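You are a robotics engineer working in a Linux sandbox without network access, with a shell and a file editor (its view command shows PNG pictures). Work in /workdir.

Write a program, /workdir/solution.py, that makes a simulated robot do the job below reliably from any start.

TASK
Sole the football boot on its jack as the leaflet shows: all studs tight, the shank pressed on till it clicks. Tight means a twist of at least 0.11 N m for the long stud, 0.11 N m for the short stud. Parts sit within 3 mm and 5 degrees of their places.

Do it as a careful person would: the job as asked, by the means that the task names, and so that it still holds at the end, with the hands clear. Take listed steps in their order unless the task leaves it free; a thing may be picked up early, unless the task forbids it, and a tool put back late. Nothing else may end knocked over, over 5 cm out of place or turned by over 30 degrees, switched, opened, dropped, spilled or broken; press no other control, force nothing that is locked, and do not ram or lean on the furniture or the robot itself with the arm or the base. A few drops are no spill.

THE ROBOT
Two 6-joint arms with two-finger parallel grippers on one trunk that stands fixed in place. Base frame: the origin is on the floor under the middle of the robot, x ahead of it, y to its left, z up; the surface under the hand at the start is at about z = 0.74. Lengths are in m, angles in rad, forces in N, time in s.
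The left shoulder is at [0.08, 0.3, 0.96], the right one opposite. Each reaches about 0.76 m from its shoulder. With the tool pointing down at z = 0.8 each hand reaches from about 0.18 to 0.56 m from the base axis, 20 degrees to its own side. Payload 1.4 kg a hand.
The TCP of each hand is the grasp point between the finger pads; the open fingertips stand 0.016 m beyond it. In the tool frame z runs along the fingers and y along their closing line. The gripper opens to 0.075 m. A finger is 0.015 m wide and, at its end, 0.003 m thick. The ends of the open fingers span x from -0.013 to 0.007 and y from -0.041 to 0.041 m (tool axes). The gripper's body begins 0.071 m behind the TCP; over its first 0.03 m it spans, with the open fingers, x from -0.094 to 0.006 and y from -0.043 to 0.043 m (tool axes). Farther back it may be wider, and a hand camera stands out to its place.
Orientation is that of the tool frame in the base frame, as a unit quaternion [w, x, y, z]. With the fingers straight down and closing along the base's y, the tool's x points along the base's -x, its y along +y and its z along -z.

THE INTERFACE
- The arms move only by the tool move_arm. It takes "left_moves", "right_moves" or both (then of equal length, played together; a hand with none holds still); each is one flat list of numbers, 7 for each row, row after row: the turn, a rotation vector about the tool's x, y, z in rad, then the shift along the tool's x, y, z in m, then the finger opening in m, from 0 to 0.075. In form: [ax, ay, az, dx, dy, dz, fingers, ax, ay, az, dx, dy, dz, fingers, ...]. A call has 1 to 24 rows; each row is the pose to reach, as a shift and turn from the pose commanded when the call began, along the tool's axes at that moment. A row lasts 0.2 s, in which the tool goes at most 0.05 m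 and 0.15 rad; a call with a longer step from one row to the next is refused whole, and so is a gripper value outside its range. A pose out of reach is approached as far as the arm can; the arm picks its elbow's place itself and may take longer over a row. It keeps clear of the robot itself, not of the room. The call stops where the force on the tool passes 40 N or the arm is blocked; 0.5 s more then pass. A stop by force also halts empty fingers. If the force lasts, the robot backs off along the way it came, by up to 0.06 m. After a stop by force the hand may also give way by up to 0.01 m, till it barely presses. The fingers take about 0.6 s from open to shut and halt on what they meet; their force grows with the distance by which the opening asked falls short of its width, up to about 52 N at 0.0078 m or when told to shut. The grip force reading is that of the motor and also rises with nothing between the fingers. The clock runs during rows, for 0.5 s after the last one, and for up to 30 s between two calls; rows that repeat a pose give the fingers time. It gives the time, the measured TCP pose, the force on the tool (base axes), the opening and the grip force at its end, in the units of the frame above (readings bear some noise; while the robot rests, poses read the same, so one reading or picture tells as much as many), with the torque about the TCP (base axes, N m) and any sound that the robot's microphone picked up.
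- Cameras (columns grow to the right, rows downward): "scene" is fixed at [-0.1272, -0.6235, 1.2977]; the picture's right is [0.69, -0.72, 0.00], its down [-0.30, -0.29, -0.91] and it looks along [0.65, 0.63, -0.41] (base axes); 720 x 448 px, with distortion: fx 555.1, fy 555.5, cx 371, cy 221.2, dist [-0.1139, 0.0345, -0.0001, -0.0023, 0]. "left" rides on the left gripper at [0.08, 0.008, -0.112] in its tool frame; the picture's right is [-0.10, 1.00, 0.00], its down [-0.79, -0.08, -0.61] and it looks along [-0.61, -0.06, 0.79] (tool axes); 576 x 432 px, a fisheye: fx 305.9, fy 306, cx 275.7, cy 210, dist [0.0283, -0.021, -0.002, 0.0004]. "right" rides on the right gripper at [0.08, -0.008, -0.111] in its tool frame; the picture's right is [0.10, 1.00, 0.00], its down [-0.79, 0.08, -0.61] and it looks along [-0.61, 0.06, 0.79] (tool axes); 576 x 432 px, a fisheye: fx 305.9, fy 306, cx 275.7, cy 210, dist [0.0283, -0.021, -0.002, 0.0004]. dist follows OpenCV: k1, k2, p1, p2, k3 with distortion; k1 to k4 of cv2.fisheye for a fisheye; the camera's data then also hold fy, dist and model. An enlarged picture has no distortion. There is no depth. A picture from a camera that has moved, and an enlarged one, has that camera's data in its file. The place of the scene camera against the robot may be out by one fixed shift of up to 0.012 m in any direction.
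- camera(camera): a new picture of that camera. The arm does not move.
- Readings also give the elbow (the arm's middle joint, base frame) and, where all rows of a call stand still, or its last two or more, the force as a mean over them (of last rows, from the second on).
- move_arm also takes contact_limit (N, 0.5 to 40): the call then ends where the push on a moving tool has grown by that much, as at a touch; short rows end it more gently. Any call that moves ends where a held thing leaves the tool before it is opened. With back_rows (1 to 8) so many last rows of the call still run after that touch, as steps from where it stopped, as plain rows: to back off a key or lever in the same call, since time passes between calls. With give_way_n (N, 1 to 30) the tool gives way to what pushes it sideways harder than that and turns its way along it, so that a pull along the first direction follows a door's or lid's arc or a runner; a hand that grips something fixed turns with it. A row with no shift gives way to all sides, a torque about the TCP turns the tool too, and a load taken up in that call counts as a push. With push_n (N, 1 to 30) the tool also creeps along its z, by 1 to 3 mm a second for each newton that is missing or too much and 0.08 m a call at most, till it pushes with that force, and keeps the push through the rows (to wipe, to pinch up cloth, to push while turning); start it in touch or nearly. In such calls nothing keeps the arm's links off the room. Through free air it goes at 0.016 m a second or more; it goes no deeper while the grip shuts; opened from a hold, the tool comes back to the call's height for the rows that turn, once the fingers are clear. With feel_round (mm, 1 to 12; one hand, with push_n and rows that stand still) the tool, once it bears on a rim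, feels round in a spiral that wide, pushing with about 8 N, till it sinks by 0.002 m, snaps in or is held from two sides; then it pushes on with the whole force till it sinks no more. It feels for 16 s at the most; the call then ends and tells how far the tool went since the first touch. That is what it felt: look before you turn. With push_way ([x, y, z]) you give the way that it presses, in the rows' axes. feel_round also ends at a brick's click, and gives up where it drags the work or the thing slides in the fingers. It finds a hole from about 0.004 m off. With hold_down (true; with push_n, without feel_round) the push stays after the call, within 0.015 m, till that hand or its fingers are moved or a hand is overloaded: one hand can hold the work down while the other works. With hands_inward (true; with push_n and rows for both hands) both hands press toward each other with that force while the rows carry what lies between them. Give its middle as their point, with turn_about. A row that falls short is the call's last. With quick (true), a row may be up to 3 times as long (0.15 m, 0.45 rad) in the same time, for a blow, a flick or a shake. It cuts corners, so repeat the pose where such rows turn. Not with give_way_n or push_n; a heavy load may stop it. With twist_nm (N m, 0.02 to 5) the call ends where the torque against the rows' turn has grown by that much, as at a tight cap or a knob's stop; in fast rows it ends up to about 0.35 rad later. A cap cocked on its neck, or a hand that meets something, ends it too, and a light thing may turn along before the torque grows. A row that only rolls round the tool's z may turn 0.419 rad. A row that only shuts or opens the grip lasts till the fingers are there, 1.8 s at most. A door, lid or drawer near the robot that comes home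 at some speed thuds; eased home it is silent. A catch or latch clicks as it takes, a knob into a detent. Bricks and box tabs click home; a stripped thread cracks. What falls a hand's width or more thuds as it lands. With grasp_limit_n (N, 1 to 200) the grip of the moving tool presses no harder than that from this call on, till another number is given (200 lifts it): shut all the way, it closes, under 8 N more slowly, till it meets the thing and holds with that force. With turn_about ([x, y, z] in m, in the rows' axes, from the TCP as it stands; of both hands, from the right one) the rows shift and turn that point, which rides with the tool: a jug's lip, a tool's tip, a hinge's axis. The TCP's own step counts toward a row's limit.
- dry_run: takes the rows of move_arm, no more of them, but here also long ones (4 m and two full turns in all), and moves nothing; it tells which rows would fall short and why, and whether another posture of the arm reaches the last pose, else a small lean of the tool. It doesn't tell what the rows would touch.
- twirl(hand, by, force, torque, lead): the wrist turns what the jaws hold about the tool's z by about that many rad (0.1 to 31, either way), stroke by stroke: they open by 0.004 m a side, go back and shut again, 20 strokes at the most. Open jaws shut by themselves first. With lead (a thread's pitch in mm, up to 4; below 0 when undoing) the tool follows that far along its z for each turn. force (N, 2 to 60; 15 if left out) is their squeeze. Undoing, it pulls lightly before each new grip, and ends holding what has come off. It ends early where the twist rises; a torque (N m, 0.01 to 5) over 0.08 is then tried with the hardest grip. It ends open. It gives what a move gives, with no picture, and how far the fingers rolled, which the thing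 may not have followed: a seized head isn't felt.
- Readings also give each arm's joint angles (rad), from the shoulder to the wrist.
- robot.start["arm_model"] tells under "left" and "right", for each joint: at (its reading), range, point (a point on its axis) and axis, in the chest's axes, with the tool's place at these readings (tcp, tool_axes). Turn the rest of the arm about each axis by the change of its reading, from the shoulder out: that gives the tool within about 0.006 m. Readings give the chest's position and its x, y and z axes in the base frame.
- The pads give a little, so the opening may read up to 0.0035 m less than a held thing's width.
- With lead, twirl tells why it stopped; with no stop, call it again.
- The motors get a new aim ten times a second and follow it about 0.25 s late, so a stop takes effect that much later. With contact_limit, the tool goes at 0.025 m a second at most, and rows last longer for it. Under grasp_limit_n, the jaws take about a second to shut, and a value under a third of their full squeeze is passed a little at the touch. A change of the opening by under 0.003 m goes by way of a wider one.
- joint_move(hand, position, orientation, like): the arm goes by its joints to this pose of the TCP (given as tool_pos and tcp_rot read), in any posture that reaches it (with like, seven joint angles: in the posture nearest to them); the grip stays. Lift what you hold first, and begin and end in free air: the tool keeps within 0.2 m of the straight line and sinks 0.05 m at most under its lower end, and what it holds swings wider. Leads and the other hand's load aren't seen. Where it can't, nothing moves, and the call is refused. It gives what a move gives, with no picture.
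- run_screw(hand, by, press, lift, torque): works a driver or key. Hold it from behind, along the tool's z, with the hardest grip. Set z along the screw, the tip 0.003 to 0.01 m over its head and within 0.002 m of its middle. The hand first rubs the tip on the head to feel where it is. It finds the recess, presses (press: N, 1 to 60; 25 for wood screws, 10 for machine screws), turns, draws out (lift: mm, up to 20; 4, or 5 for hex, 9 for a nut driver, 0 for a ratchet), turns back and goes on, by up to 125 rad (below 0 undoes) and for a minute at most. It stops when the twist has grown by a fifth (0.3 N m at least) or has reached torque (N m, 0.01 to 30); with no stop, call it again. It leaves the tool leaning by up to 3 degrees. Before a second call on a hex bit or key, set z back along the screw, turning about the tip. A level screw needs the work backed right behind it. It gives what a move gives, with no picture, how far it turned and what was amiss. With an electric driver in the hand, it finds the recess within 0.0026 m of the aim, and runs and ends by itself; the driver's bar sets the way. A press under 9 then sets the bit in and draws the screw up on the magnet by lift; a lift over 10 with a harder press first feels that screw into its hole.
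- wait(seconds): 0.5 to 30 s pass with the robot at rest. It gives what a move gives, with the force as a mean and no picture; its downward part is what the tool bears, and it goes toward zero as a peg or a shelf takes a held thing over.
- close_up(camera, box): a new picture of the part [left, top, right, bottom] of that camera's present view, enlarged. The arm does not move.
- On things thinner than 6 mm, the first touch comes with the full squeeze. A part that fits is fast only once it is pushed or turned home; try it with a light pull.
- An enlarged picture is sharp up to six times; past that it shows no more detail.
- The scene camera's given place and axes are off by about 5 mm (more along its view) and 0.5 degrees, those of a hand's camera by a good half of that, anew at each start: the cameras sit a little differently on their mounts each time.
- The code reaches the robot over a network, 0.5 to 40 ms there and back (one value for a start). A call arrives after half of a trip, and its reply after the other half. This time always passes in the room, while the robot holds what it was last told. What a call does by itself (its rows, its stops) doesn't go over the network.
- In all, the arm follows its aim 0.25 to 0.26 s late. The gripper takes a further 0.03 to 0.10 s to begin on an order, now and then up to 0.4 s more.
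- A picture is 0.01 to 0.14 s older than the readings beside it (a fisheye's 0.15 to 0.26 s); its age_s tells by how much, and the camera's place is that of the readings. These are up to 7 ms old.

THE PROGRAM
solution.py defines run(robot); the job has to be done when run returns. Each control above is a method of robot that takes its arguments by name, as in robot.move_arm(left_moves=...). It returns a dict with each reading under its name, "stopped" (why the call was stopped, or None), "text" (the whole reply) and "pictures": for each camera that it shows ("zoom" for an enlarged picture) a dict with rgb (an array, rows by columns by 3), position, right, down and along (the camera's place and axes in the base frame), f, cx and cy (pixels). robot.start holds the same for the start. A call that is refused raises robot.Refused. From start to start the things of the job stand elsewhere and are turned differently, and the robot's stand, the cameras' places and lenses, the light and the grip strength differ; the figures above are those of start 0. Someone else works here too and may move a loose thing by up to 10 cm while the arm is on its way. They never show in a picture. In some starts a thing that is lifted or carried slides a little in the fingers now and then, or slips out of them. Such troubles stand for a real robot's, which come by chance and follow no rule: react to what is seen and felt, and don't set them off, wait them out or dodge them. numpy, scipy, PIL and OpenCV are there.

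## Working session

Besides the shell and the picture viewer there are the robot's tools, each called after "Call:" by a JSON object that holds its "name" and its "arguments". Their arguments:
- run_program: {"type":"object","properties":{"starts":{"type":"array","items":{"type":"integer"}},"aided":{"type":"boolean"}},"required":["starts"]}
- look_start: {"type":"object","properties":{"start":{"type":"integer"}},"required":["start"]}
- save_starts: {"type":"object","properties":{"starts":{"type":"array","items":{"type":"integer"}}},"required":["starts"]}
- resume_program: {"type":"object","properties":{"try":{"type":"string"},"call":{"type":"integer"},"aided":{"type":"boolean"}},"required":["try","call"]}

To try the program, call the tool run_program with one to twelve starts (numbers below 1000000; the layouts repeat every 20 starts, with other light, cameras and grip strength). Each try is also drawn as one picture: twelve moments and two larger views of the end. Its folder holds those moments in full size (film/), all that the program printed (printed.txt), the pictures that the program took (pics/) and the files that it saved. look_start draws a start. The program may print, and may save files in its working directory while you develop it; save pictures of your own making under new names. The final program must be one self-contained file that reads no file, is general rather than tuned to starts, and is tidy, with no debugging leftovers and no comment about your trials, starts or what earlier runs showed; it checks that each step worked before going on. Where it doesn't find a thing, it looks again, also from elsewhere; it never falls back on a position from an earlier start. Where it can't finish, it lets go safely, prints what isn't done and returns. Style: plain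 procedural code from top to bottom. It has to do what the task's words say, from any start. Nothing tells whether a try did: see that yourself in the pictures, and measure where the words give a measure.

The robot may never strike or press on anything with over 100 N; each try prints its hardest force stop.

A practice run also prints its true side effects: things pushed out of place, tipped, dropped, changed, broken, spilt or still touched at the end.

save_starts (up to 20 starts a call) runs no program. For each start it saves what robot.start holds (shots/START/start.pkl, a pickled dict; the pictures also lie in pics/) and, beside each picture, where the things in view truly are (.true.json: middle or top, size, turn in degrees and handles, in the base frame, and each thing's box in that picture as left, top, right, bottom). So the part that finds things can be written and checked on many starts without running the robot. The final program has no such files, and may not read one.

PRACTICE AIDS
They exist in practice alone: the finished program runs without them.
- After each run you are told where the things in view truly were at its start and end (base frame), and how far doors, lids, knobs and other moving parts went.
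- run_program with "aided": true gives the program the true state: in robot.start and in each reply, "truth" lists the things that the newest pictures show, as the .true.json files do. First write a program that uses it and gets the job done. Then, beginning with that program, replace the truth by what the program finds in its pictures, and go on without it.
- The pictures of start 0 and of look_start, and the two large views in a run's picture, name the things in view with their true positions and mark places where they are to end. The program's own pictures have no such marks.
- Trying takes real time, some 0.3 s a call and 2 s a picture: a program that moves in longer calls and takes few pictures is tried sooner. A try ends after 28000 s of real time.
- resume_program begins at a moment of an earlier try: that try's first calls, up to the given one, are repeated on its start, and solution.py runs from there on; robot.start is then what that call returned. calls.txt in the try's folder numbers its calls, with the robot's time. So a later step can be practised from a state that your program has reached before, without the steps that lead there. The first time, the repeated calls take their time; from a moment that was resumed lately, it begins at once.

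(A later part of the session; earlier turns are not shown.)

```bash
cd /workdir; cat src/b_cam.py
```

```text
# ---------------------------------------------------------------- cameras

def project(lens, X):
    """Pixels of points given in the camera's axes."""
    X = np.asarray(X, float)
    if lens.get("model") == "fisheye":
        r = np.maximum(np.linalg.norm(X[..., :2], axis=-1, keepdims=True), 1e-12)
        a, k = np.arctan2(r, X[..., 2:]), lens["dist"]
        x = X[..., :2] / r * a * np.polyval([k[3], k[2], k[1], k[0], 1], a * a)
    else:
        x = X[..., :2] / np.maximum(X[..., 2:], 1e-6)
        if lens.get("model") == "radial":
            k, r2 = lens["dist"], np.minimum((x * x).sum(-1, keepdims=True), 4)
            x = x * np.polyval([k[4], k[1], k[0], 1], r2)
    return x * [lens["f"], lens.get("fy", lens["f"])] + [lens["cx"], lens["cy"]] - 0.5


def rays(lens, uv):
    """Unit rays in the camera's axes through these pixels."""
    x = (np.asarray(uv, float) + 0.5 - [lens["cx"], lens["cy"]]) / [lens["f"], lens.get("fy", lens["f"])]
    if lens.get("model") != "fisheye":
        return unit(np.concatenate([x, np.ones_like(x[..., :1])], -1))
    r, k = np.linalg.norm(x, axis=-1, keepdims=True), lens["dist"]
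    a = r
    for _ in range(8):
        a = r / np.polyval([k[3], k[2], k[1], k[0], 1], a * a)
    return np.concatenate([unit(x) * np.sin(a), np.cos(a)], -1)


def stated_pose(picture):
    U, _, V = np.linalg.svd(np.array([picture["right"], picture["down"], picture["along"]]).T)
    return frame(U @ V, picture["position"])


LIGHT, YELLOW, WARM, RED = range(4)


def develop(picture, camera):
    """Adds the camera's pose and the colour layers that edges are sought in."""
    r, g, b = cv2.split(picture["rgb"].astype(np.float32))
    layers = [0.3 * r + 0.59 * g + 0.11 * b, np.minimum(r, g) - b, r - b, r - np.maximum(g, b)]
    picture = dict(picture, camera=camera, T=stated_pose(picture),
                   layers=[cv2.GaussianBlur(a, (0, 0), 0.7) for a in layers])
    if camera in S["eye"]:
        picture["tool"] = picture["T"] @ inv(S["mount"][camera])
        picture["T"] = picture["tool"] @ S["eye"][camera]
        picture["width"] = width(camera)
    return picture


def look(camera):
    picture = develop(S["robot"].camera(camera=camera)["pictures"][camera], camera)
    keep(picture)  # DEV
    return picture


def zoom(hand, point, radius):
    """Enlarged picture of the hand's camera round a point."""
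    lens = S["lens"][hand]
    X = apply(inv(tool(hand) @ S["eye"][hand]), point)
    half = np.clip(lens["f"] * radius / np.linalg.norm(X), 40, 150)
    u, v = np.clip(project(lens, X), half, np.array(lens["size"]) - half)
    box = [int(round(a)) for a in (u - half, v - half, u + half, v + half)]
    picture = develop(S["robot"].close_up(camera=hand, box=box)["pictures"]["zoom"], hand)
    keep(picture)  # DEV
    return picture


def pixels(picture, X):
    return project(picture, apply(inv(picture["T"]), X))


def sample(layer, uv):
    return ndi.map_coordinates(layer, [uv[..., 1], uv[..., 0]], order=1, mode="nearest")


def on_level(picture, uv, z):
    """Points at height z that are seen at these pixels."""
    d, eye = rays(picture, uv) @ picture["T"][:3, :3].T, picture["T"][:3, 3]
    return eye + d * ((z - eye[2]) / np.minimum(d[..., 2:], -1e-3))


# ---------------------------------------------------------------- fitting outlines to pictures
# An outline is an array with one row for each edge point: place (3), tangent (3), outward
# direction (3), colour layer, and the sign of that layer's outward change (0: either).

def outline(X, tangent, outward, layer, sign):
    n = len(X)
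    return np.c_[X, unit(np.broadcast_to(tangent, (n, 3))), np.broadcast_to(outward, (n, 3)),
                 np.full(n, layer), np.full(n, sign)]


def segment(a, b, n, outward, layer, sign):
    a, b = np.array(a, float), np.array(b, float)
    return outline(np.linspace(a, b, n), b - a, np.array(outward, float), layer, sign)


def arc(centre, radius, towards, span, layer, sign, n=9):
    """The part of a level circle that lies within span degrees of a direction."""
    a = np.arctan2(towards[1], towards[0]) + np.radians(np.linspace(-span, span, n))
    u = np.c_[np.cos(a), np.sin(a), 0 * a]
    return outline(centre + radius * u, np.cross([0, 0, 1], u), u, layer, sign)


def silhouette(centre, profile, eye, layer, sign, n=24):
    """Outline of an upright, convex turned body; the profile lists (radius, height)."""
    profile = np.asarray(profile)
    view = unit(centre + np.array([0, 0, profile[:, 1].mean()]) - eye)
    across = unit(np.cross(view, [0, 0, 1]))
    a = (np.arange(n)[:, None] + 0.5) * 2 * np.pi / n
    out = np.cos(a) * across + np.sin(a) * np.cross(view, across)
    k = (np.linalg.norm(out[:, :2], axis=1)[:, None] * profile[:, 0] + out[:, 2:] * profile[:, 1]).argmax(1)
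    X = centre + np.c_[unit(out[:, :2]) * profile[k, :1], profile[k, 1]]
    return outline(X, np.cross(view, out), out, layer, sign)


def moved(T, O):
    return np.c_[apply(T, O[:, :3]), O[:, 3:6] @ T[:3, :3].T, O[:, 6:9] @ T[:3, :3].T, O[:, 9:]]


def drawn(picture, O):
    """Pixels and outward pixel normals of an outline given in the base frame."""
    at = pixels(picture, O[:, :3])
    t = unit(pixels(picture, O[:, :3] + 1e-4 * O[:, 3:6]) - at)
    n = np.c_[t[:, 1], -t[:, 0]]
    side = (n * (pixels(picture, O[:, :3] + 1e-4 * O[:, 6:9]) - at)).sum(1)
    return at, n * np.where(side < 0, -1, 1)[:, None]


def find_edges(picture, O, reach, hidden=None):
    """For each point: whether it is in view, whether an edge lies within reach pixels, that edge, its normal."""
    at, n = drawn(picture, O)
    offsets = np.arange(-reach - 1, reach + 1.01, 0.5)
    uv = at[:, None] + n[:, None] * offsets[:, None]
    rows, columns = picture["rgb"].shape[:2]
    in_view = ((uv > 1) & (uv < [columns - 2, rows - 2])).all((1, 2))
    in_view &= apply(inv(picture["T"]), O[:, :3])[:, 2] > 0.01
    if hidden is not None:
        in_view &= sample(hidden, at) == 0
    profile = np.zeros(uv.shape[:2])
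    for layer in set(O[:, 9]):
        profile[O[:, 9] == layer] = sample(picture["layers"][int(layer)], uv[O[:, 9] == layer])
    slope = profile[:, 2:] - profile[:, :-2]
    slope = np.where(O[:, 10:] == 0, np.abs(slope), slope * O[:, 10:])
    peak = (slope[:, 1:-1] >= slope[:, 2:]) & (slope[:, 1:-1] > slope[:, :-2])
    score = peak * slope[:, 1:-1] * np.exp(-0.5 * (offsets[2:-2] / reach) ** 2)
    i, j = np.arange(len(O)), score.argmax(1)
    a, b, c = slope[i, j], slope[i, j + 1], slope[i, j + 2]
    d = offsets[j + 2] + 0.25 * np.clip((a - c) / np.minimum(a - 2 * b + c, -1e-6), -2, 2)
    return in_view, in_view & (score.max(1) > 2), at + n * d[:, None], n


def adjust(found, W, start, slack, tolerance):
    """Least-squares pose from (picture, points, pixels, normals); tolerance is in fisheye pixels."""
    prior = np.diag(1 / np.array(slack) ** 2)
    for _ in range(4):
        rows, misses = [], []
        for picture, X, edge, n in found:
            scale = np.sqrt(picture["f"] / 300)
            at = pixels(picture, apply(W, X))
            g = np.stack([((pixels(picture, apply(W, X + e)) - at) * n).sum(1) * 1e5 for e in np.eye(3) * 1e-5], 1)
            rows.append(np.c_[g, np.cross(X, g)] / scale)
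            misses.append(((edge - at) * n).sum(1) / scale)
        A, miss = np.vstack(rows), np.concatenate(misses)
        weighted = A.T / (1 + (miss / tolerance) ** 2)
        H = weighted @ A + prior
        W = W @ nudge(np.eye(4), np.linalg.solve(H, weighted @ miss - prior @ gap(np.eye(4), inv(start) @ W)))
    return W, miss, np.linalg.inv(H)


FREE = (0.02, 0.02, 0.02, 0.1, 0.1, 0.1)


def fit(pictures, W, model, reaches=(6, 4, 3, 2, 2), slack=FREE, hide=None):
    """Moves the pose W until the outline model(eye) lies on the pictures' edges.

    slack is how far W may be off, along and about its own axes. Returns the pose, the share of
    the visible points that found their edge, and the pose's covariance in its own axes.
    """
    start = W
    hidden = [hide(p) if hide else None for p in pictures]
    for reach in reaches:
        found, seen = [], 0
        for picture, mask in zip(pictures, hidden):
            O = model(apply(inv(W), picture["T"][:3, 3]))
            in_view, ok, edge, n = find_edges(picture, moved(W, O), np.ceil(reach * np.sqrt(picture["f"] / 300)), mask)
            found.append((picture, O[ok, :3], edge[ok], n[ok]))
            seen += in_view.sum()
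        W, miss, spread = adjust(found, W, start, slack, 0.25 * reach)
    return W, (np.abs(miss) < 1).sum() / max(seen, 12), spread


def contrast(picture, O, steps, side, hide=None):
    """How well an outline lies on edges after each of these pixel steps; side is half an edge's breadth."""
    at, n = drawn(picture, O)
    seen = ((at > 0) & (at < picture["rgb"].shape[1::-1])).all(1)
    if hide:
        seen &= sample(hide(picture), at) == 0
    score = np.zeros(len(steps))
    for layer in set(O[seen, 9]):
        k = seen & (O[:, 9] == layer)
        image, uv = picture["layers"][int(layer)], at[k] + steps[:, None]
        rise = sample(image, uv + side * n[k]) - sample(image, uv - side * n[k])
        score += np.tanh(np.where(O[k, 10] == 0, np.abs(rise), rise * O[k, 10]) / 25).sum(1)
    return score


def slide(picture, W, model, span, hide=None):
    """Shifts W across the line of sight, by up to span fisheye pixels, to where its outline has most contrast."""
    O = moved(W, model(apply(inv(W), picture["T"][:3, 3])))
    grid = np.linspace(-span, span, 25) * picture["f"] / 300
    steps = np.stack(np.meshgrid(grid, grid), -1).reshape(-1, 2)
    step = steps[contrast(picture, O, steps, max(1.5, grid[1] - grid[0]), hide).argmax()]
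    middle = O[:, :3].mean(0)
    away = np.linalg.norm(middle - picture["T"][:3, 3])
    return shift(*apply(picture["T"], rays(picture, pixels(picture, middle) + step) * away) - middle) @ W


def sweep(pictures, W, model, span, hide=None):
    """Shifts a small thing by up to span in space, to where its outline has most contrast in all pictures."""
    grid = np.linspace(-span, span, 21)
    shifts = np.stack(np.meshgrid(grid, grid, grid), -1).reshape(-1, 3)
    score = 0
    for picture in pictures:
        O = moved(W, model(apply(inv(W), picture["T"][:3, 3])))
        scale = picture["f"] / np.linalg.norm(W[:3, 3] - picture["T"][:3, 3])
        steps = pixels(picture, W[:3, 3] + shifts) - pixels(picture, W[:3, 3])
        score = score + contrast(picture, O, steps, max(1.5, scale * (grid[1] - grid[0])), hide)
    return shift(*shifts[score.argmax()]) @ W


def seen_from(W, picture):
    """The picture with its camera's pose given in the frame W."""
    return dict(picture, T=inv(W) @ picture["T"], tool=inv(W) @ picture["tool"])


def fit_points(picture, W, X, uv, slack=FREE):
    """Moves the pose W until its points X are seen at the pixels uv."""
    found = [(picture, X, uv, np.tile(n, (len(X), 1))) for n in np.eye(2)]
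    return adjust(found, W, W, slack, 20)[0]


def match_pattern(points, pattern, within):
    """Pairs (pattern index, point index) of the best match of a flat pattern among points."""
    p, m = points[:, 0] + 1j * points[:, 1], pattern[:, 0] + 1j * pattern[:, 1]
    (i, j), (a, b) = np.nonzero(~np.eye(len(p), dtype=bool)), np.triu_indices(len(m), 1)
    factor = (p[j] - p[i])[:, None] / (m[b] - m[a])
    pair, side = np.nonzero(np.abs(np.abs(factor) - 1) < 0.15)
    if not len(pair):
        return np.zeros((2, 0), int)
    placed = p[i[pair], None] + factor[pair, side, None] * (m - m[a[side], None])
    distance = np.abs(placed[:, :, None] - p)
    best = distance[np.minimum(distance.min(2), within).sum(1).argmin()]
    near = np.nonzero(best.min(1) < within)[0]
    return np.array([near, best.argmin(1)[near]])


# ---------------------------------------------------------------- the fingers in their own camera

def finger_outline(opening):
    one = np.vstack([segment((0.006, 0.0027, 0.0135), (0.006, 0.00545, -0.002), 10, (0, 1, 0), LIGHT, 1),
                     segment((0.00535, 0.0014, 0.0155), (0.00535, 0.0026, 0.0155), 5, (1, 0, 0), LIGHT, 1),
                     segment((0.004, 0.0003, 0.016), (-0.002, 0.0003, 0.016), 5, (0, -1, 0), LIGHT, 1),
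                     segment((-0.005, -0.00055, 0.012), (-0.022, -0.00065, -0.01), 10, (0, -1, 0), LIGHT, 1)])
    one[:, 1] += opening / 2
    return np.vstack([one, one * [1, -1, 1, 1, -1, 1, 1, -1, 1, 1, 1]])


def see_fingers(picture):
    """Shift of the open fingers against their stated place in the camera, and how well they were seen."""
    O = finger_outline(picture["width"])
    at, n = drawn(picture, moved(picture["tool"], O))
    steps = np.stack(np.meshgrid(np.arange(-20, 21), np.arange(-20, 21)), -1).reshape(-1, 1, 2)
    light = np.log(picture["layers"][LIGHT] + 10)
    contrast = sample(light, at + steps + 1.5 * n) - sample(light, at + steps - 1.5 * n)
    step = steps[np.clip(contrast, -0.25, 0.25).sum(1).argmax(), 0]
    away = np.linalg.norm(apply(picture["tool"], [0, 0, 0.016]) - picture["T"][:3, 3])
    guess = shift(*picture["T"][:3, :2] @ step * away / picture["f"]) @ picture["tool"]
    W, share, _ = fit([picture], guess, lambda eye: O, (5, 4, 3, 2, 2), (0.01, 0.01, 0.01, 1e-5, 1e-5, 1e-5))
    return (inv(picture["tool"]) @ W)[:3, 3], share


def paint(mask, picture, X, margin):
    """Marks the convex hull of some points in a mask."""
    uv = cv2.convexHull(np.clip(pixels(picture, X), -4000, 4000).round().astype(np.int32))
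    cv2.fillConvexPoly(mask, uv, 1)
    cv2.polylines(mask, [uv], True, 1, int(2 * margin * np.sqrt(picture["f"] / 300)))


FINGER = [[(0.006, 0, 0.016), (0.006, 0.003, 0.016), (-0.003, 0, 0.016), (0.006, 0.0065, -0.006),
           (0.006, -0.0005, -0.006), (-0.02, -0.0005, -0.006)],
          [(0.006, 0.0065, -0.006), (0.006, 0, -0.006), (-0.02, -0.0005, -0.006), (0.006, 0.016, -0.04),
           (0.006, 0, -0.04), (-0.046, 0, -0.04), (0.006, 0.021, -0.062), (-0.062, 0, -0.062)]]


def hand_mask(picture):
    """Pixels that the camera's own hand covers."""
    mask = np.zeros(picture["rgb"].shape[:2], np.uint8)
    if "tool" in picture:
        for side in (-1, 1):
            for part in FINGER:
                X = (np.array(part) + [0, picture["width"] / 2, 0]) * [1, side, 1]
                paint(mask, picture, apply(picture["tool"], X), 3)
        body = [(x, y, z) for x, z in ((-0.09, -0.058), (0.0, -0.062), (0.012, -0.085), (0.0, -0.13))
                for y in np.linspace(-0.055, 0.055, 5)]
        paint(mask, picture, apply(picture["tool"], body), 3)
    return mask


def track(picture, W, model, span=16, slack=FREE, hide=hand_mask, rough=None):
    """Pose of a thing that is expected near W, and the share of its outline that was found.

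    rough is the part of the outline that cannot be mistaken for its neighbour; it is fitted first.
    """
    rough = rough or model
    W = fit([picture], slide(picture, W, rough, span, hide), rough, (9, 6, 4, 3), slack, hide)[0]
    W, share, spread = fit([picture], W, model, (3, 2, 2), slack, hide)
    if VERB[0] > 1: print("  track", picture["camera"], model.__name__, ypr(W), round(share, 2), np.round(np.sqrt(np.diag(spread)) * 1000, 1))  # DEV
    return W, share


def plan_view(picture, level, centre, half, step):
    """The picture as seen from above on a level square: colours, which of them are known, and their places."""
    grid = np.arange(-half, half, step)
    X = np.dstack([*np.meshgrid(centre[0] + grid, centre[1] + grid), np.full((len(grid),) * 2, level)])
    u, v = cv2.split(pixels(picture, X).astype(np.float32))
    clear = (hand_mask(picture) == 0) & (picture["rgb"].max(2) > 3)
    known = cv2.remap(clear.astype(np.uint8), u, v, cv2.INTER_NEAREST) > 0
    known &= apply(inv(picture["T"]), X)[..., 2] > 0.02
    return cv2.remap(picture["rgb"], u, v, cv2.INTER_LINEAR), known, X


def find_shape(picture, coloured, polygon, level, step, centre=None, half=0.4):
    """Level pose at which a flat shape best covers its colour, and a score of up to 1."""
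    if centre is None:
        centre = apply(picture["T"], [0, 0, 0.15])
    rgb, known, X = plan_view(picture, level, centre, half, step)
    evidence = (np.where(coloured(rgb), 1, -1) * known).astype(np.float32)
    n = int(np.linalg.norm(polygon, axis=1).max() / step) + 5
    best = (-1, np.eye(4))
    for yaw in range(0, 360, 4):
        inside = np.zeros((2 * n + 1, 2 * n + 1), np.float32)
        cv2.fillPoly(inside, [np.round(16 * (apply(spin(yaw), polygon)[:, :2] / step + n)).astype(np.int32)], 1, shift=4)
        border = cv2.dilate(inside, cv2.getStructuringElement(cv2.MORPH_ELLIPSE, (9, 9))) - inside
        scores = cv2.filter2D(evidence, -1, inside / inside.sum() - border / border.sum(), borderType=cv2.BORDER_CONSTANT)
        _, score, _, (column, row) = cv2.minMaxLoc(scores)
        if score / 2 > best[0]:
            best = (score / 2, shift(*X[row, column]) @ spin(yaw))
    return best[1], best[0]


def locate(picture, coloured, polygon, model, level, step, least=0.6):
    """Pose of a flat thing that lies anywhere near this height, or None."""
    guesses = [find_shape(picture, coloured, polygon, level + z, step) for z in (0, -0.014, 0.014)]
    best = (least, None)
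    for W, score in guesses:
        if score > 0.3:
            W, share, spread = fit([picture], W, model, (14, 10, 7, 5, 3, 2, 2), hide=hand_mask)
            print(" locate", model.__name__, ypr(W), round(score, 2), round(share, 2), np.sqrt(np.diag(spread)[:3].max()))  # DEV
            if share > best[0] and np.diag(spread)[:3].max() < 0.003 ** 2:
                best = (share, W)
    return best[1]


def calibrate(hand):
    """Finds where the hand's camera truly sits against the open fingers."""
    picture = look(hand)
    S["lens"][hand]["size"] = picture["rgb"].shape[1::-1]
    S["mount"][hand] = S["eye"][hand] = inv(tool(hand)) @ stated_pose(picture)
    offset, share = see_fingers(develop(picture, hand))
    print("fingers", offset * 1000, share)  # DEV
    S["eye"][hand] = shift(*-offset) @ S["mount"][hand]
    return share > 0.7
```

```bash
cd /workdir; cat src/c_boot.py src/d_plate.py src/e_holder.py src/f_stud.py src/z_dev.py build.sh
```

```text
# ---------------------------------------------------------------- the boot and its plate
# Both share one frame: x from heel to toe, z up, the origin amid the plate's upper face.

SOCKETS = np.array([[-97.9, 23.35, 0], [-97.9, -16.4, 0], [33.75, 30.05, 0], [33.75, -24.9, 0],
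                    [89.55, 21.0, 0], [89.55, -26.8, 0]]) * 1e-3
SOCKET_PROFILE = np.array([[5.7, -5.7], [5.7, -1.9], [5.3, -0.9], [4.3, -0.5]]) * 1e-3
UP = np.array([0, 0, 1.0])


def socket_outline(eye):
    return np.vstack([part for c in SOCKETS for part in
                      (silhouette(c, SOCKET_PROFILE, eye, YELLOW, -1), arc(c - 0.0006 * UP, 0.00275, eye - c, 170, LIGHT, 1, 18))])


def placed(X, Y):
    """Level pose that brings the points X near the points Y."""
    turn = np.angle(np.vdot((X - X.mean(0)) @ [1, 1j, 0], (Y - Y.mean(0)) @ [1, 1j, 0]), deg=True)
    return shift(*Y.mean(0)) @ spin(turn) @ shift(*-X.mean(0))


def find_sockets(picture, level):
    """Pose of the bare boot from its brass sockets, or None."""
    brass = picture["layers"][YELLOW] > np.maximum(12, 0.24 * picture["rgb"][..., 0])
    _, _, stats, centres = cv2.connectedComponentsWithStats(brass.astype(np.uint8))
    size = 0.0114 * picture["f"] / np.linalg.norm(on_level(picture, centres, level) - picture["T"][:3, 3], axis=1)
    extent = stats[:, 2:4].max(1) / size
    centres = centres[(extent > 0.5) & (extent < 1.8) & (stats[:, 4] > 0.12 * size ** 2) & (size > 6)][:30]
    for z in level + np.array([0, -0.012, 0.012, -0.024, 0.024]):
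        points = on_level(picture, centres, z)
        which, blob = match_pattern(points, SOCKETS, 0.009)
        if len(which) >= 5:
            W = fit_points(picture, placed(SOCKETS[which], points[blob]), SOCKETS[which] - 0.0025 * UP, centres[blob])
            W, share, _ = fit([picture], W, socket_outline, (3, 2, 2), hide=hand_mask)
            if share > 0.4:
                return W
    return None


PLATE_EDGE = np.array([
    (-139.6, 2.8), (-135.8, -11.0), (-125.7, -20.8), (-112.8, -25.6), (-99.4, -27.7), (-86.0, -28.0),
    (-72.5, -26.8), (-59.3, -24.5), (-46.2, -21.6), (-33.0, -19.5), (-20.0, -20.0), (-7.4, -23.5),
    (4.5, -28.9), (16.4, -35.0), (29.1, -40.1), (42.6, -42.6), (56.1, -43.8), (69.4, -45.0),
    (83.1, -44.4), (96.5, -42.5), (109.7, -39.8), (122.6, -35.0), (133.3, -26.8), (138.9, -15.6),
    (139.0, -4.4), (135.1, 6.2), (128.3, 15.8), (118.9, 23.6), (107.8, 30.1), (96.0, 35.4),
    (83.7, 40.0), (71.4, 43.4), (58.6, 45.0), (45.1, 46.2), (32.2, 46.8), (19.2, 45.4),
    (6.2, 42.7), (-7.0, 39.9), (-20.4, 37.9), (-33.8, 36.1), (-47.3, 35.2), (-60.8, 35.1),
    (-74.2, 35.2), (-87.5, 35.3), (-100.7, 34.6), (-113.9, 32.3), (-126.6, 27.2), (-136.3, 16.9)]) * 1e-3
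STRIPES = np.array([(54.67, -36.8, 38.6), (61.65, -37.5, 38.0), (68.63, -38.1, 37.3),
                    (111.48, -32.3, 21.0), (118.45, -29.7, 16.3)]) * 1e-3       # x, and y of both ends
PEGS = np.array([[-50.4, 8.5, 0], [-8.4, 8.5, 0]]) * 1e-3


def ring(corners, n):
    """Points and outward directions along a smooth closed curve through these corners."""
    k = np.arange(len(corners) + 1)
    curve = CubicSpline(k, np.c_[corners, 0 * k[1:]][k % len(corners)], bc_type="periodic")
    at = np.arange(n) * len(corners) / n
    return curve(at), unit(np.cross(curve(at, 1), UP))


def slab(X, out, thickness, rounding, eye, layer, sign):
    """Outline of a flat thing: its upper edge, or the lower one where the side faces the eye."""
    tangent = np.cross(UP, out)
    normal = unit(np.cross(tangent, eye - X))
    normal *= np.sign((normal * out).sum(1))[:, None]
    depth = np.where(((eye - X) * out).sum(1) > 0, thickness - rounding, rounding)
    return outline(X - np.outer(depth, UP) + rounding * (normal - out), tangent, normal, layer, sign)


PLATE_RING = ring(PLATE_EDGE, 160)
STRIPE_EDGES = np.vstack([part for x, low, high in STRIPES for s, end in ((-1, low), (1, high)) for part in (
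    segment((x + s * 0.00118, low + 0.002, 1e-4), (x + s * 0.00118, high - 0.002, 1e-4), 10, (s, 0, 0), LIGHT, 1),
    segment((x - 0.0003, end, 1e-4), (x + 0.0003, end, 1e-4), 2, (0, s, 0), LIGHT, 1))])


def plate_rim(eye):
    return slab(*PLATE_RING, 0.0058, 0.001, eye, YELLOW, -1)


def plate_outline(eye):
    return np.vstack([plate_rim(eye), STRIPE_EDGES] + [arc(c - 0.0003 * UP, 0.0067, eye - c, 75, YELLOW, 1) for c in SOCKETS])


def sole_outline(eye):
    """The plate on the boot, where the far sides of its holes show as well."""
    return np.vstack([plate_outline(eye)] + [arc(c - 0.0005 * UP, 0.00666, c - eye, 85, LIGHT, 1) for c in SOCKETS])


def bore_outline(eye):
    """A socket that looks through the plate, about its own middle."""
    return np.vstack([arc(-0.00063 * UP, 0.00277, eye, 100, LIGHT, 1, 16), arc(-0.0008 * UP, 0.0053, -eye, 80, RED, -1, 16)])


def is_yellow(rgb):
    r, g, b = np.moveaxis(rgb.astype(float), -1, 0)
    return (np.minimum(r, g) - b > 0.4 * r + 4) & (g > 0.72 * r)


def find_plate(picture, level):
    """Pose of the plate near this height, or None."""
    return locate(picture, is_yellow, PLATE_RING[0], plate_outline, level, 0.004)


# ---------------------------------------------------------------- the stud holder
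# Its frame lies amid the upper face, x along the long side.

def rounded(length, breadth, radius, n):
    """Points and outward directions round a rectangle with rounded corners."""
    X, out = [], []
    for k in range(4):
        turn = spin(90 * k)[:3, :3]
        a, b = np.array([length, breadth] if k % 2 == 0 else [breadth, length]) / 2 - radius
        side = np.linspace(-b, b, int(n * b / (length + breadth)) + 2)[1:-1]
        arc = np.linspace(0, np.pi / 2, int(2 * n * radius / (length + breadth)) + 2)[1:]
        u = np.vstack([np.tile([1.0, 0, 0], (len(side), 1)), np.c_[np.cos(arc), np.sin(arc), 0 * arc]])
        centres = np.c_[np.full(len(u), a), np.r_[side, np.full(len(arc), b)], np.zeros(len(u))]
        X.append((centres + radius * u) @ turn.T)
        out.append(u @ turn.T)
    return np.vstack(X), np.vstack(out)


HOLDER_RING = rounded(0.15, 0.1, 0.004, 140)
HOLDER_THICK = 0.014
PLACES = np.array([(x, y, 0) for y in (-0.025, 0.025) for x in (-0.05, 0, 0.05)])


def holder_outline(eye):
    return slab(*HOLDER_RING, HOLDER_THICK, 0, eye, WARM, -1)


def is_wood(rgb):
    r, g, b = np.moveaxis(rgb.astype(float), -1, 0)
    return (r - b > 0.3 * r + 4) & (g > 0.5 * r) & (g < 0.85 * r)


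def find_holder(picture, level):
    return locate(picture, is_wood, HOLDER_RING[0], holder_outline, level, 0.004, 0.7)


# ---------------------------------------------------------------- the studs
# A stud's frame lies amid its seat, z along its axis; the threaded spigot hangs below.

SPIGOT = 0.006


def spigot_outline(eye):
    across = unit(np.cross(eye, UP))
    parts = [arc(-SPIGOT * UP, 0.0016, eye, 50, YELLOW, 1, 8)]
    for side in (across, -across):
        parts += [segment(0.00225 * side - 0.0027 * UP, 0.00225 * side - 0.0045 * UP, 8, side, YELLOW, 1),
                  segment(0.00185 * side - 0.0053 * UP, 0.0018 * side - 0.0058 * UP, 3, side, YELLOW, 1)]
    return np.vstack(parts)


import pickle, time
np.set_printoptions(suppress=True, linewidth=220)
LOG=[]; T0=time.time(); NCALL=[0]
def extra(r):
    return [l for l in r['text'].split('\n') if not l.startswith(('time_s','left_','right_','chest','left joints','right joints'))]
VERB=[2]
def lag(hand):
    return np.linalg.solve(forward(hand, joints(hand))[1], gap(tool(hand), S['aim'][hand]))
def trace(h,options=None):
    if not VERB[0] and not extra(S['read']): return
    r=S['read']; e=gap(S['aim'][h],tool(h))
    print(h[0],'t=%.1f'%r['time_s'],'err',np.round(e[:3]*1000,1),'lag',np.round(lag(h)*1000).astype(int),'F',r[h+'_contact_force'],'T',r[h+'_ft_torque'],'w',r[h+'_gripper_width'],r[h+'_finger_force'],*extra(r))
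def keep(p):
    LOG.append(dict({k:v for k,v in p.items() if k!='layers'},name=S.get('tag',''),read={k:v for k,v in S['read'].items() if k not in('pictures','text')},aim=dict(S['aim'])))
def dump():
    pickle.dump(dict(LOG=LOG,S={k:v for k,v in S.items() if k not in ('robot','read')}),open('log.pkl','wb'))
    print('real time',round(time.time()-T0))
def fmt(T):
    return str(np.round(T[:3,3]*1000,1))+' '+str(np.round(np.degrees(rotvec(T[:3,:3])),2))
def ypr(T):
    return '%s yaw %.1f tilt %s'%(np.round(T[:3,3]*1000,1),heading(T),np.round(np.degrees(T[:2,2]),1))
class Counting:
    def __init__(s,r,n=0): s.r=r; s.start=r.start; s.Refused=r.Refused; NCALL[0]=n
    def __getattr__(s,k):
        f=getattr(s.r,k)
        def g(**a):
            NCALL[0]+=1
            return f(**a)
        return g
def checkpoint(name):
    d={k:v for k,v in S.items() if k not in ('robot','read')}
    d['read']={k:v for k,v in S['read'].items() if k!='pictures'}; d['ncall']=NCALL[0]
    pickle.dump(d,open('cp_%s.pkl'%name,'wb')); print('== checkpoint',name,'call',NCALL[0],'t',S['read']['time_s'],'real',round(time.time()-T0))
def restore(robot,run,name):
    import glob
    S.update(pickle.load(open(glob.glob('/workdir/runs/%s*/cp_%s.pkl'%(run,name))[0],'rb'))); S['robot']=Counting(robot,S['ncall'])
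def truth(name):
    return [t for t in S['read'].get('truth',[]) if t['name']==name]
#!/bin/bash
cat src/[a-y]_*.py src/z_dev.py "$@" > solution.py
```

```bash
cd /workdir; for f in dev/e9.py dev/e11.py dev/e13h.py dev/e13.py dev/e16h.py dev/e16.py dev/L.py dev/sh.py; do echo "#### $f"; cat $f; done
```

```text
#### dev/e9.py
def run(robot):
    robot=Counting(robot); begin(robot); pause()
    for h in HANDS: calibrate(h)
    B0=np.array([.538,.087,.908])
    S['tag']='boot'
    go('left',tool_at((.40,.28,1.0),-10,35)); go('left',viewing(B0,-45,32,.28)); WbL=find_sockets(look('left'),.905)
    WbL,_=track(zoom('left',WbL[:3,3],.13),WbL,socket_outline,3)
    go('left',tool_at((.42,.3,1.0),-10,35))
    go('right',tool_at((.40,-.2,1.0),20,30)); go('right',viewing(B0+[0,-.02,0],42,32,.28))
    Wb=find_sockets(look('right'),.905); print('boot',ypr(Wb))
    Wb,_=track(zoom('right',Wb[:3,3],.13),Wb,socket_outline,3)
    S['tag']='plate'
    go('left',viewing((.54,.38,.76),5,55,.3))
    Wp=[find_plate(look('left'),.759)]
    grip=corner_at((-.033,.008,-.004),4.6,40)
    def at_plate(z):
        Wp[0],sh=track(look('left'),Wp[0],plate_outline)
        return Wp[0]@shift(z=z)@grip
    go('left',Wp[0]@shift(z=.03)@grip)
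    steer('left',lambda:at_plate(.008),.005)
    steer('left',lambda:at_plate(0),.0008)
    play('left',[S['aim']['left']]*2,0.0)
    go('left',shift(z=.04)@S['aim']['left'],step=.008)
    G0=inv(grip); W,sh=track(look('left'),tool('left')@G0,plate_outline); G=inv(tool('left'))@W; print('held',fmt(inv(G0)@G),sh)
    S['G']=G; S['Wb']=Wb; S['WbL']=WbL
    checkpoint('plateheld')
    over=corrected('left',WbL@shift(z=.04)@inv(G))
    up=S['aim']['left'].copy(); up[2,3]=over[2,3]+.01
    go('left',up); go('left',over)
    link=[Wb@inv(WbL)]
    def over_boot(z):
        W,sh=track(zoom('right',Wb[:3,3],.15),link[0]@tool('left')@G,plate_outline); link[0]=W@inv(tool('left')@G)
        print(' over',fmt(inv(Wb)@W))
        return inv(link[0])@Wb@shift(z=z)@inv(G)
    steer('left',lambda:over_boot(.010),.0008)
    look('left')
    S['link']=link[0]
    checkpoint('platehover')
    for k in range(4):
        go('left',shift(z=-.003)@S['aim']['left']); over_boot(0)
    play('left',[S['aim']['left']]*3,0.075)
    go('left',shift(z=.03)@S['aim']['left'],step=.01)
    W,sh=track(zoom('right',Wb[:3,3],.15),Wb,plate_outline); print(fmt(inv(Wb)@W))
    S['tag']='onboot'
    go('right',viewing(B0+[0,-.03,0],60,30,.36))
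    for yaw,el,d in ((-60,33,.25),(-20,35,.22),(10,30,.22)):
        go('left',viewing(B0,yaw,el,d)); W,_=track(look('left'),WbL,plate_outline)
        for x in (-.08,0,.08): zoom('left',apply(W,[x,0,0]),.06)
    go('left',tool_at((.40,.28,.98),-20,35))
    for yaw,el,d in ((70,30,.22),(35,32,.22)):
        go('right',viewing(B0+[0,-.03,0],yaw,el,d)); W,_=track(look('right'),Wb,plate_outline)
        for x in (-.08,0,.08): zoom('right',apply(W,[x,0,0]),.06)
    checkpoint('plateon')
    dump()
#### dev/e11.py
def soled_outline(eye):
    return np.vstack([plate_outline(eye)]+[circle(c,BORE,LIGHT,1,16) for c in SOCKETS])
def run(robot):
    restore(robot,'015','plateon'); h='right'
    S['tag']='holder'
    go(h,tool_at((.42,-.2,.98),20,30))
    go(h,viewing((.44,-.14,.754),20,55,.28))
    H=[find_holder(look(h),.75)]
    k=np.linalg.norm(apply(H[0],PLACES)[:,:2]-[.417,-.097],axis=1).argmin()
    yaw=30
    def at_stud(z):
        H[0],sh=track(look(h),H[0],holder_outline)
        P=H[0]@shift(*PLACES[k]); P=P@spin(yaw-heading(P))
        S['P']=P
        return P@corner_at((.002,0,z),0,40)
    go(h,at_stud(.04),.036)
    steer(h,lambda:at_stud(.012),.004)
    zoom(h,S['P'][:3,3]+[0,0,.005],.025)
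    steer(h,lambda:at_stud(.002),.001)
    zoom(h,S['P'][:3,3]+[0,0,.005],.025)
    print('before',fmt(inv(tool(h))@S['P']))
    play(h,[S['aim'][h]]*2,0.0)
    at_stud(0); G=inv(tool(h))@S['P']; print('after',fmt(G))
    zoom(h,S['P'][:3,3]+[0,0,.005],.025)
    G[1,3]=0; S['G']=G
    go(h,shift(z=.03)@S['aim'][h],step=.005)
    S['tag']='held'
    zoom(h,apply(tool(h)@G,[0,0,.005]),.025)
    checkpoint('held')
    go(h,corner_at((.42,-.10,.96),45,40))
    W=[S['Wb']]
    def over(z):
        W[0],sh=track(look(h),W[0],soled_outline)
        return W[0]@shift(*SOCKETS[5])@shift(z=z)@spin(60+90)@inv(G)
    go(h,W[0]@shift(*SOCKETS[5])@shift(z=.04)@spin(60+90)@inv(G))
    go('left',tool_at((.455,.12,.975),-66,45)); WL,_=track(look('left'),S['WbL'],soled_outline)
    S['tag']='over'
    steer(h,lambda:over(.010),.001)
    zoom(h,apply(W[0],SOCKETS[5])+[0,0,.008],.025); zoom('left',apply(WL,SOCKETS[5])+[0,0,.008],.025)
    zoom(h,apply(W[0],SOCKETS[5])+[0,0,.008],.06); zoom('left',apply(WL,SOCKETS[5])+[0,0,.008],.06)
    S['W']=W[0]; S['WL']=WL
    checkpoint('hover')
    dump()
#### dev/e13h.py
NEAR=(.004,.004,.004,.015,.015,.015)
def held_mask(p):
    m=hand_mask(p); paint(m,p,apply(p['tool']@S['G'],[(x,y,z) for x in(-.009,.009) for y in (-.009,.009) for z in (0,.019)]),1); return m
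def sock(h,key,k,radius=.04,bore=False,hide=held_mask):
    p=zoom(h,apply(S[key],SOCKETS[k])+[0,0,.004],radius)
    S[key],sh=track(p,S[key],sole_outline,8,NEAR,hide)
    K=S[key]@shift(*SOCKETS[k])
    if bore:
        K2,sh,_=fit([p],K,bore_outline,(4,3,2,1.5),slack=(.001,.001,1e-5,1e-5,1e-5,1e-5)); print('  bore',fmt(inv(K)@K2),sh)
        S['off'+key]=inv(K)@K2
    return seen_from(K@S['off'+key],p)
def where(h,k=5):
    p=sock(h,'W',k); X=p['tool']@S['G']; print(' t=%.1f stud'%S['read']['time_s'],ypr(X),'tip',np.round(apply(X,[0,0,-.006])*1000,2)); return X
def both(h,k=5):
    ps=[sock(h,'W',k,bore=True),sock('left','WL',k,bore=True,hide=hand_mask)]
    X=sweep(ps,ps[0]['tool']@S['G'],spigot_outline,.004)
    X,sh,cov=fit(ps,X,spigot_outline,(3,2,2),slack=(.003,.003,.003,1e-5,1e-5,1e-5)); S['G']=inv(ps[0]['tool'])@X
    print(' both',ypr(X),sh,'G',fmt(S['G'])); return X
#### dev/e13.py
def run(robot):
    restore(robot,'017','hover'); h='right'
    back=run_up(h,tool(h)); print('back',back*1000)
    come_down(h,shift(z=.003)@S['aim'][h],back)
    X=both(h)
    for k in range(2):
        pause(.5); X=where(h)
    X=both(h)
    for k in range(8):
        tip=apply(X,[0,0,-.006])
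        if tip[2]<-.0015: break
        come_down(h,shift(*S['W'][:3,:3]@np.r_[-tip[:2]*(1 if k<2 else .7),-tip[2]-.0025 if k==0 else 0])@S['aim'][h],back)
        X=where(h); zoom('left',apply(S['WL'],SOCKETS[5])+[0,0,.004],.025)
    checkpoint('landed')
    for k in range(3):
        go(h,shift(z=-.003)@S['aim'][h],rest=3); where(h); zoom('left',apply(S['WL'],SOCKETS[5])+[0,0,.004],.025)
    checkpoint('in')
    dump()
#### dev/e16h.py
def see_sole(h,W):
    return track(look(h),W,sole_outline,rough=plate_rim)
def stroke_path(k,a,b,Wa,Wb,ca,cb,lean,z,lift=0.):
    n=int(np.ceil(abs(a-b)/8.)); P=[]
    for f in np.linspace(0,1,n+1)[1:]:
        W=nudge(Wa,gap(Wa,Wb)*f)
        P.append(nudge(W@shift(*SOCKETS[k])@corner_at((0,0,z+lift*min(1,3*f,4*(1-f))),a+(b-a)*f+90,lean),ca+(cb-ca)*f))
    return P
def corner_miss(h,W,k,yaw,lean,z):
    T=W@shift(*SOCKETS[k])@corner_at((0,0,z),yaw+90,lean)
    c=apply(inv(W@shift(*SOCKETS[k])@spin(yaw+90))@tool(h),CORNER)
    print('   corner fwd/left/up',np.round(c*1000,1))
    return gap(tool(h),T)
def strokes(h,k,hi,lo,n,squeeze,lean=40,z=.0025,every=3,**opt):
    for i in range(n):
        Wa,Wb,c=S['Wa'],S['Wb2'],S['c']; cb=c*[0,0,1,0,0,0]
        here=S['aim'][h]
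        back=stroke_path(k,lo,hi,Wb,Wa,cb,c,lean,z,.004)
        if S['n']<3 or S['n']%every==0:
            play(h,[here]*2+back+back[-1:]*2,.032)
            S['Wa'],sh=see_sole(h,Wa); m=corner_miss(h,S['Wa'],k,hi,lean,z)
            S['c']=c+(1 if S['n']==0 else .6)*(m-gap(Wa@shift(*SOCKETS[k]),S['Wa']@shift(*SOCKETS[k])))+0*m
            S['c']=c+(1 if S['n']==0 else .6)*m-gap(Wa@shift(*SOCKETS[k]),S['Wa']@shift(*SOCKETS[k]))
            if np.linalg.norm(m[:3])>.003:
                S['n']+=1; away=stroke_path(k,hi,lo,S['Wa'],Wb,S['c'],cb,lean,z,.004); play(h,away); continue
            pre=[]; op=[]
        else:
            play(h,[here]*2+back+back[-1:],.032)
        A=back[-1]; turn=stroke_path(k,hi,lo,Wa,Wb,c,cb,lean,z)
        play(h,[A]*2+turn,squeeze,**opt)
        S['n']+=1
        if S['n']%4==0:
            zoom('left',apply(S['WL'],SOCKETS[k])+[0,0,.004],.02); checkpoint('s%d'%S['n'])
#### dev/e16.py
def run(robot):
    restore(robot,'020','turned'); h='right'
    W,sh=see_sole(h,S['W']); S.update(Wa=W,Wb2=W,c=np.array([0,0,-.002,0,0,0]),n=0)
    go(h,shift(z=.007)@S['aim'][h])
    strokes(h,5,80,-15,24,.014)
    dump()
#### dev/L.py
import sys,glob; sys.path.insert(0,'/workdir/dev')
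exec(''.join(open(f).read() for f in sorted(glob.glob('/workdir/src/[a-z]_*.py'))))
from mont import mont
def load(run):
    d=pickle.load(open(glob.glob(f'/workdir/runs/{run}*/log.pkl')[0],'rb')); S.update(d['S']); return d['LOG']
def dev(p):
    r,g,b=cv2.split(p['rgb'].astype(np.float32)); q=develop({k:v for k,v in p.items()},'scene'); p=dict(p,layers=q['layers'])
    if 'read' in p: S['read']=p['read']
    return p
def overlay(p,O=None,k=2,mask=None,pts=None,crop=None):
    im=p['rgb'][:,:,::-1].copy()
    if mask is not None: im[mask>0]=(im[mask>0]*.7+np.array([60,0,0])).astype(np.uint8)
    o=np.zeros(2)
    if crop is not None:
        c,hw=crop; hw=np.broadcast_to(hw,2); o=np.clip(np.round(c-hw),0,np.array(im.shape[1::-1])-2*hw).astype(int); im=im[o[1]:o[1]+2*hw[1],o[0]:o[0]+2*hw[0]]
    im=cv2.resize(im,None,fx=k,fy=k,interpolation=cv2.INTER_CUBIC)
    if O is not None:
        for q in pixels(p,O[:,:3]): cv2.circle(im,tuple(((q-o+.5)*k-.5).round().astype(int).clip(-9999,9999)),1,(255,255,0),-1)
    if pts is not None:
        for q in pts: cv2.circle(im,tuple(((q-o+.5)*k-.5).round().astype(int).clip(-9999,9999)),2,(255,0,255),-1)
    return im
def offline(s=0):
    class R0: start=pickle.load(open(f'/workdir/shots/{s}/start.pkl','rb'))
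    begin(R0); return R0.start
#### dev/sh.py
from L import *
L=load(sys.argv[1]); a=sys.argv[2] if len(sys.argv)>2 else ':'
ps=eval('L[%s]'%a); cols=int(sys.argv[3]) if len(sys.argv)>3 else 4; sc=float(sys.argv[4]) if len(sys.argv)>4 else .7
print(len(L))
mont([p['rgb'][:,:,::-1] for p in ps],'/workdir/dev/m1.png',cols,sc,labels=['%s %s %.1f'%(p['name'],p['camera'],p['read']['time_s']) for p in ps])
```

View /workdir/start0/pics/000_scene.png

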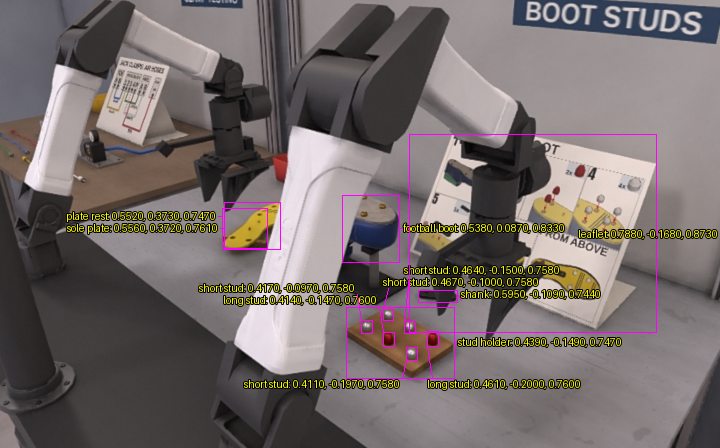

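```bash
cd /workdir; tail -60 runs/022_start0/printed.txt; ls runs/022_start0; nproc; free -g; cat shots/0/*.true.json 2>/dev/null | head -c 3000; ls shots/0 shots/0/pics
```

```text
r t=168.5 err [-2.   1.1  3. ] lag [ -1  18 -20  13  12  12] F [0.4, -1.3, 0.6] T [-0.06, 0.07, 0.06] w 0.0163 15.2
== checkpoint s4 call 182 t 168.5 real 70
r t=172.2 err [-1.7 -0.3  2.2] lag [ -1  16 -20  10  -1  -3] F [1.5, 1.0, 0.7] T [-0.08, 0.02, -0.04] w 0.0324 0.1
r t=175.8 err [-1.8  1.3  3.2] lag [ -2  16 -17  12   9  11] F [-2.8, -4.0, -1.1] T [0.01, 0.05, 0.07] w 0.0164 15.5
r t=179.5 err [-1.3  1.1  2. ] lag [-4  8 -7  4 -4 -3] F [-3.9, -0.4, -0.7] T [-0.02, 0.03, -0.05] w 0.0324 0.1
r t=183.0 err [-0.8  0.7  3.4] lag [  0  22 -29  25  10  15] F [-4.8, -4.4, -0.1] T [-0.03, 0.04, 0.06] w 0.0166 15.9
r t=186.9 err [-0.9  0.7  2.3] lag [-2  6 -2  0 -2 -2] F [-3.1, 0.6, -0.3] T [0.0, -0.01, -0.02] w 0.0326 0.0
  track right sole_outline [538.6  82.5 900.4] yaw -87.6 tilt [0.6 1.6] 0.83 [0.3 0.2 0.1 2.4 1.  1.7]
   corner fwd/left/up [0.  1.5 3.3]
r t=190.7 err [-0.6  0.7  4.4] lag [ 1 12 -5  3 12  8] F [3.6, 4.1, 2.5] T [0.02, 0.1, 0.0] w 0.0163 14.5
r t=194.4 err [-1.7  1.1  2.4] lag [-5  8 -5  0 -6 -7] F [-3.8, -0.9, -1.2] T [-0.01, -0.04, -0.05] w 0.0326 0.1
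r t=197.9 err [ 0.9 -0.1  2.7] lag [  4  14 -15  17  10  12] F [-5.5, -5.9, 0.4] T [-0.03, -0.03, 0.08] w 0.0163 15.3
== checkpoint s8 call 192 t 197.9 real 130
r t=201.6 err [-0.8  0.3  1.7] lag [-2  5 -1 -2 -4 -2] F [-6.4, -1.5, -1.7] T [-0.03, -0.05, 0.01] w 0.0324 0.2
r t=205.1 err [-1.   1.2  2.7] lag [  0  21 -27  23  12  10] F [-4.5, -4.7, 0.2] T [-0.05, 0.08, 0.11] w 0.0161 14.8
r t=209.1 err [-1.2  1.1  2.1] lag [-3  7 -5  3 -3 -7] F [-3.4, -1.4, -0.8] T [-0.05, -0.03, 0.02] w 0.0322 0.0
  track right sole_outline [538.9  82.7 900.4] yaw -87.6 tilt [0.6 1.7] 0.82 [0.3 0.2 0.1 2.4 1.  1.7]
   corner fwd/left/up [0.1 1.2 2.6]
r t=212.6 err [0.5 0.1 2.9] lag [  3  20 -27  26  12  12] F [-4.2, -5.2, 0.1] T [-0.03, -0.02, 0.09] w 0.0163 15.1
r t=216.3 err [-1.1  0.7  1.9] lag [ -3  11 -14  10  -3 -10] F [-8.5, -2.7, -2.2] T [0.03, -0.04, -0.01] w 0.0323 0.0
r t=219.9 err [0.1 0.8 3.3] lag [  0  13 -12  13   6   9] F [-6.5, -7.3, 0.9] T [0.13, -0.02, 0.07] w 0.0161 15.5
r t=223.6 err [-1.   0.4  1.7] lag [ -1  10 -12   7   1  -2] F [-0.8, -0.2, -1.8] T [-0.01, -0.07, -0.06] w 0.0323 0.1
r t=227.1 err [0.1 1.  2.4] lag [ 0  8 -6  8  5  5] F [-4.6, -5.2, 0.2] T [-0.02, 0.01, 0.06] w 0.0167 15.8
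== checkpoint s12 call 202 t 227.1 real 184
r t=231.1 err [-1.2 -0.1  1.8] lag [-2  7 -5 -1 -2 -2] F [-3.0, -0.7, -0.8] T [0.0, -0.03, -0.02] w 0.0326 0.0
  track right sole_outline [539.3  82.7 900.3] yaw -87.1 tilt [0.6 1.6] 0.81 [0.3 0.2 0.1 2.4 1.1 1.8]
   corner fwd/left/up [-1.   1.5  2.3]
r t=234.6 err [0.4 1.  4.2] lag [  2  25 -32  32  11  12] F [1.1, -0.2, -0.8] T [-0.04, 0.1, 0.07] w 0.0166 15.2
r t=238.3 err [-1.5  0.7  1.9] lag [-2  5 -2 -3  0  0] F [-2.8, -0.5, -1.1] T [-0.01, -0.02, -0.07] w 0.0322 0.0
r t=241.9 err [0.9 0.5 3. ] lag [ 2  9 -5 10  8 10] F [-3.0, -3.6, -0.1] T [-0.06, 0.08, 0.08] w 0.0162 15.2
r t=245.6 err [-0.3 -0.   2.5] lag [  0  20 -29  24  -1  -5] F [-4.1, -1.6, -0.7] T [0.02, -0.03, -0.01] w 0.0323 0.0
r t=249.1 err [0.4 0.9 4.9] lag [ 0 13 -6  8  4  7] F [-5.3, -5.2, -0.8] T [-0.02, 0.06, 0.1] w 0.0163 14.7
r t=252.9 err [-1.4  1.2  2.6] lag [-4  4  3 -6 -3 -3] F [-6.9, -1.7, -2.0] T [0.03, -0.03, 0.03] w 0.0322 0.0
  track right sole_outline [538.3  83.9 900.2] yaw -87.1 tilt [0.7 1.5] 0.83 [0.3 0.2 0.1 2.4 1.1 1.7]
   corner fwd/left/up [-0.3 -0.3  3.6]
r t=256.5 err [0.5 1.3 2.9] lag [  0  11 -10  14   3   4] F [-6.4, -6.6, 0.3] T [0.12, -0.04, 0.09] w 0.016 15.7
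== checkpoint s16 call 213 t 256.5 real 244
r t=260.2 err [-1.3  0.3  1.6] lag [-3  7 -6  0 -5 -1] F [-3.8, -0.8, -0.8] T [-0.01, -0.04, -0.01] w 0.0321 0.1
r t=263.7 err [1.9 0.4 1.7] lag [  4  17 -27  33  11  18] F [-3.0, -4.1, -0.5] T [-0.06, 0.03, 0.07] w 0.0167 15.4
r t=267.4 err [-0.3  0.2  1.8] lag [-1  1  5 -5 -3 -2] F [-0.7, -0.4, 0.8] T [-0.02, 0.01, -0.03] w 0.0326 0.1
r t=270.9 err [1.1 0.9 2. ] lag [  1  17 -27  31   7  14] F [-4.7, -6.5, 0.3] T [0.08, -0.09, 0.09] w 0.0166 14.6
r t=274.9 err [-1.8  0.8  2. ] lag [-5  6 -1 -4 -6 -3] F [-3.1, -0.9, -0.6] T [0.0, 0.03, -0.05] w 0.0324 0.1
  track right sole_outline [539.7  82.9 900.8] yaw -87.3 tilt [0.6 1.6] 0.83 [0.3 0.2 0.1 2.4 1.  1.6]
   corner fwd/left/up [0.3 1.5 1.6]
r t=278.4 err [1.  1.  2.4] lag [2 4 1 5 9 7] F [-4.3, -5.8, -1.0] T [-0.04, 0.0, 0.04] w 0.0162 14.7
r t=282.2 err [-1.8  0.4  1.7] lag [ -1  15 -23  14   2  -5] F [-6.1, -1.9, -1.6] T [0.0, -0.04, -0.03] w 0.0322 0.1
r t=285.7 err [0.8 0.7 3. ] lag [  1  22 -33  34   7  13] F [2.6, 1.8, 0.0] T [-0.04, 0.0, 0.06] w 0.0164 10.6
== checkpoint s20 call 223 t 285.7 real 300
r t=289.4 err [-0.6  0.1  1.8] lag [  0  15 -23  17   1  -1] F [-4.0, -1.1, -0.9] T [-0.02, -0.05, -0.03] w 0.0324 0.0
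r t=292.9 err [0.5 1.1 3.5] lag [  0  12 -11  14   4   9] F [-5.6, -6.8, 0.9] T [0.06, 0.08, 0.01] w 0.0164 15.0
r t=296.9 err [-1.1  0.9  2. ] lag [-3  6 -3  0 -3 -3] F [-2.4, -1.9, -0.4] T [-0.03, -0.03, -0.02] w 0.0322 0.0
  track right sole_outline [539.6  82.6 900.7] yaw -87.1 tilt [0.5 1.6] 0.83 [0.3 0.2 0.1 2.4 1.  1.7]
   corner fwd/left/up [0.6 0.1 2.3]
r t=300.5 err [ 1.9 -0.2  3.7] lag [ 6 12 -9 15 13 16] F [2.5, 3.8, -1.0] T [-0.01, 0.03, 0.14] w 0.0162 15.1
r t=304.3 err [-1.7 -0.2  1.4] lag [ -3  14 -19   9  -7  -5] F [-2.8, -1.4, -1.1] T [0.02, 0.0, -0.01] w 0.0322 0.0
r t=307.8 err [1.6 0.7 3.4] lag [  2  12 -12  20   5  16] F [-4.9, -5.3, 0.4] T [0.01, -0.05, 0.18] w 0.0168 15.2
r t=311.5 err [-1.4  1.4  1.4] lag [-4  6 -5  2 -3 -1] F [-5.2, -2.1, -1.2] T [-0.03, -0.04, -0.05] w 0.0325 0.1
r t=315.0 err [0.  0.3 2.5] lag [  3  20 -27  27  17  24] F [-3.9, -3.7, -0.5] T [-0.06, 0.02, 0.17] w 0.0163 16.0
== checkpoint s24 call 233 t 315.0 real 354
real time 354
calls.txt
cp_s12.pkl
cp_s16.pkl
cp_s20.pkl
cp_s24.pkl
cp_s4.pkl
cp_s8.pkl
film
film.png
log.pkl
pics
printed.txt
solution.py
2
               total        used        free      shared  buff/cache   available
Mem:               3           0           3           0           0           3
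Swap:              0           0           0
shots/0:
pics
start.pkl

shots/0/pics:
000_left.json
000_left.png
000_left.true.json
000_right.json
000_right.png
000_right.true.json
000_scene.json
000_scene.png
000_scene.true.json
```

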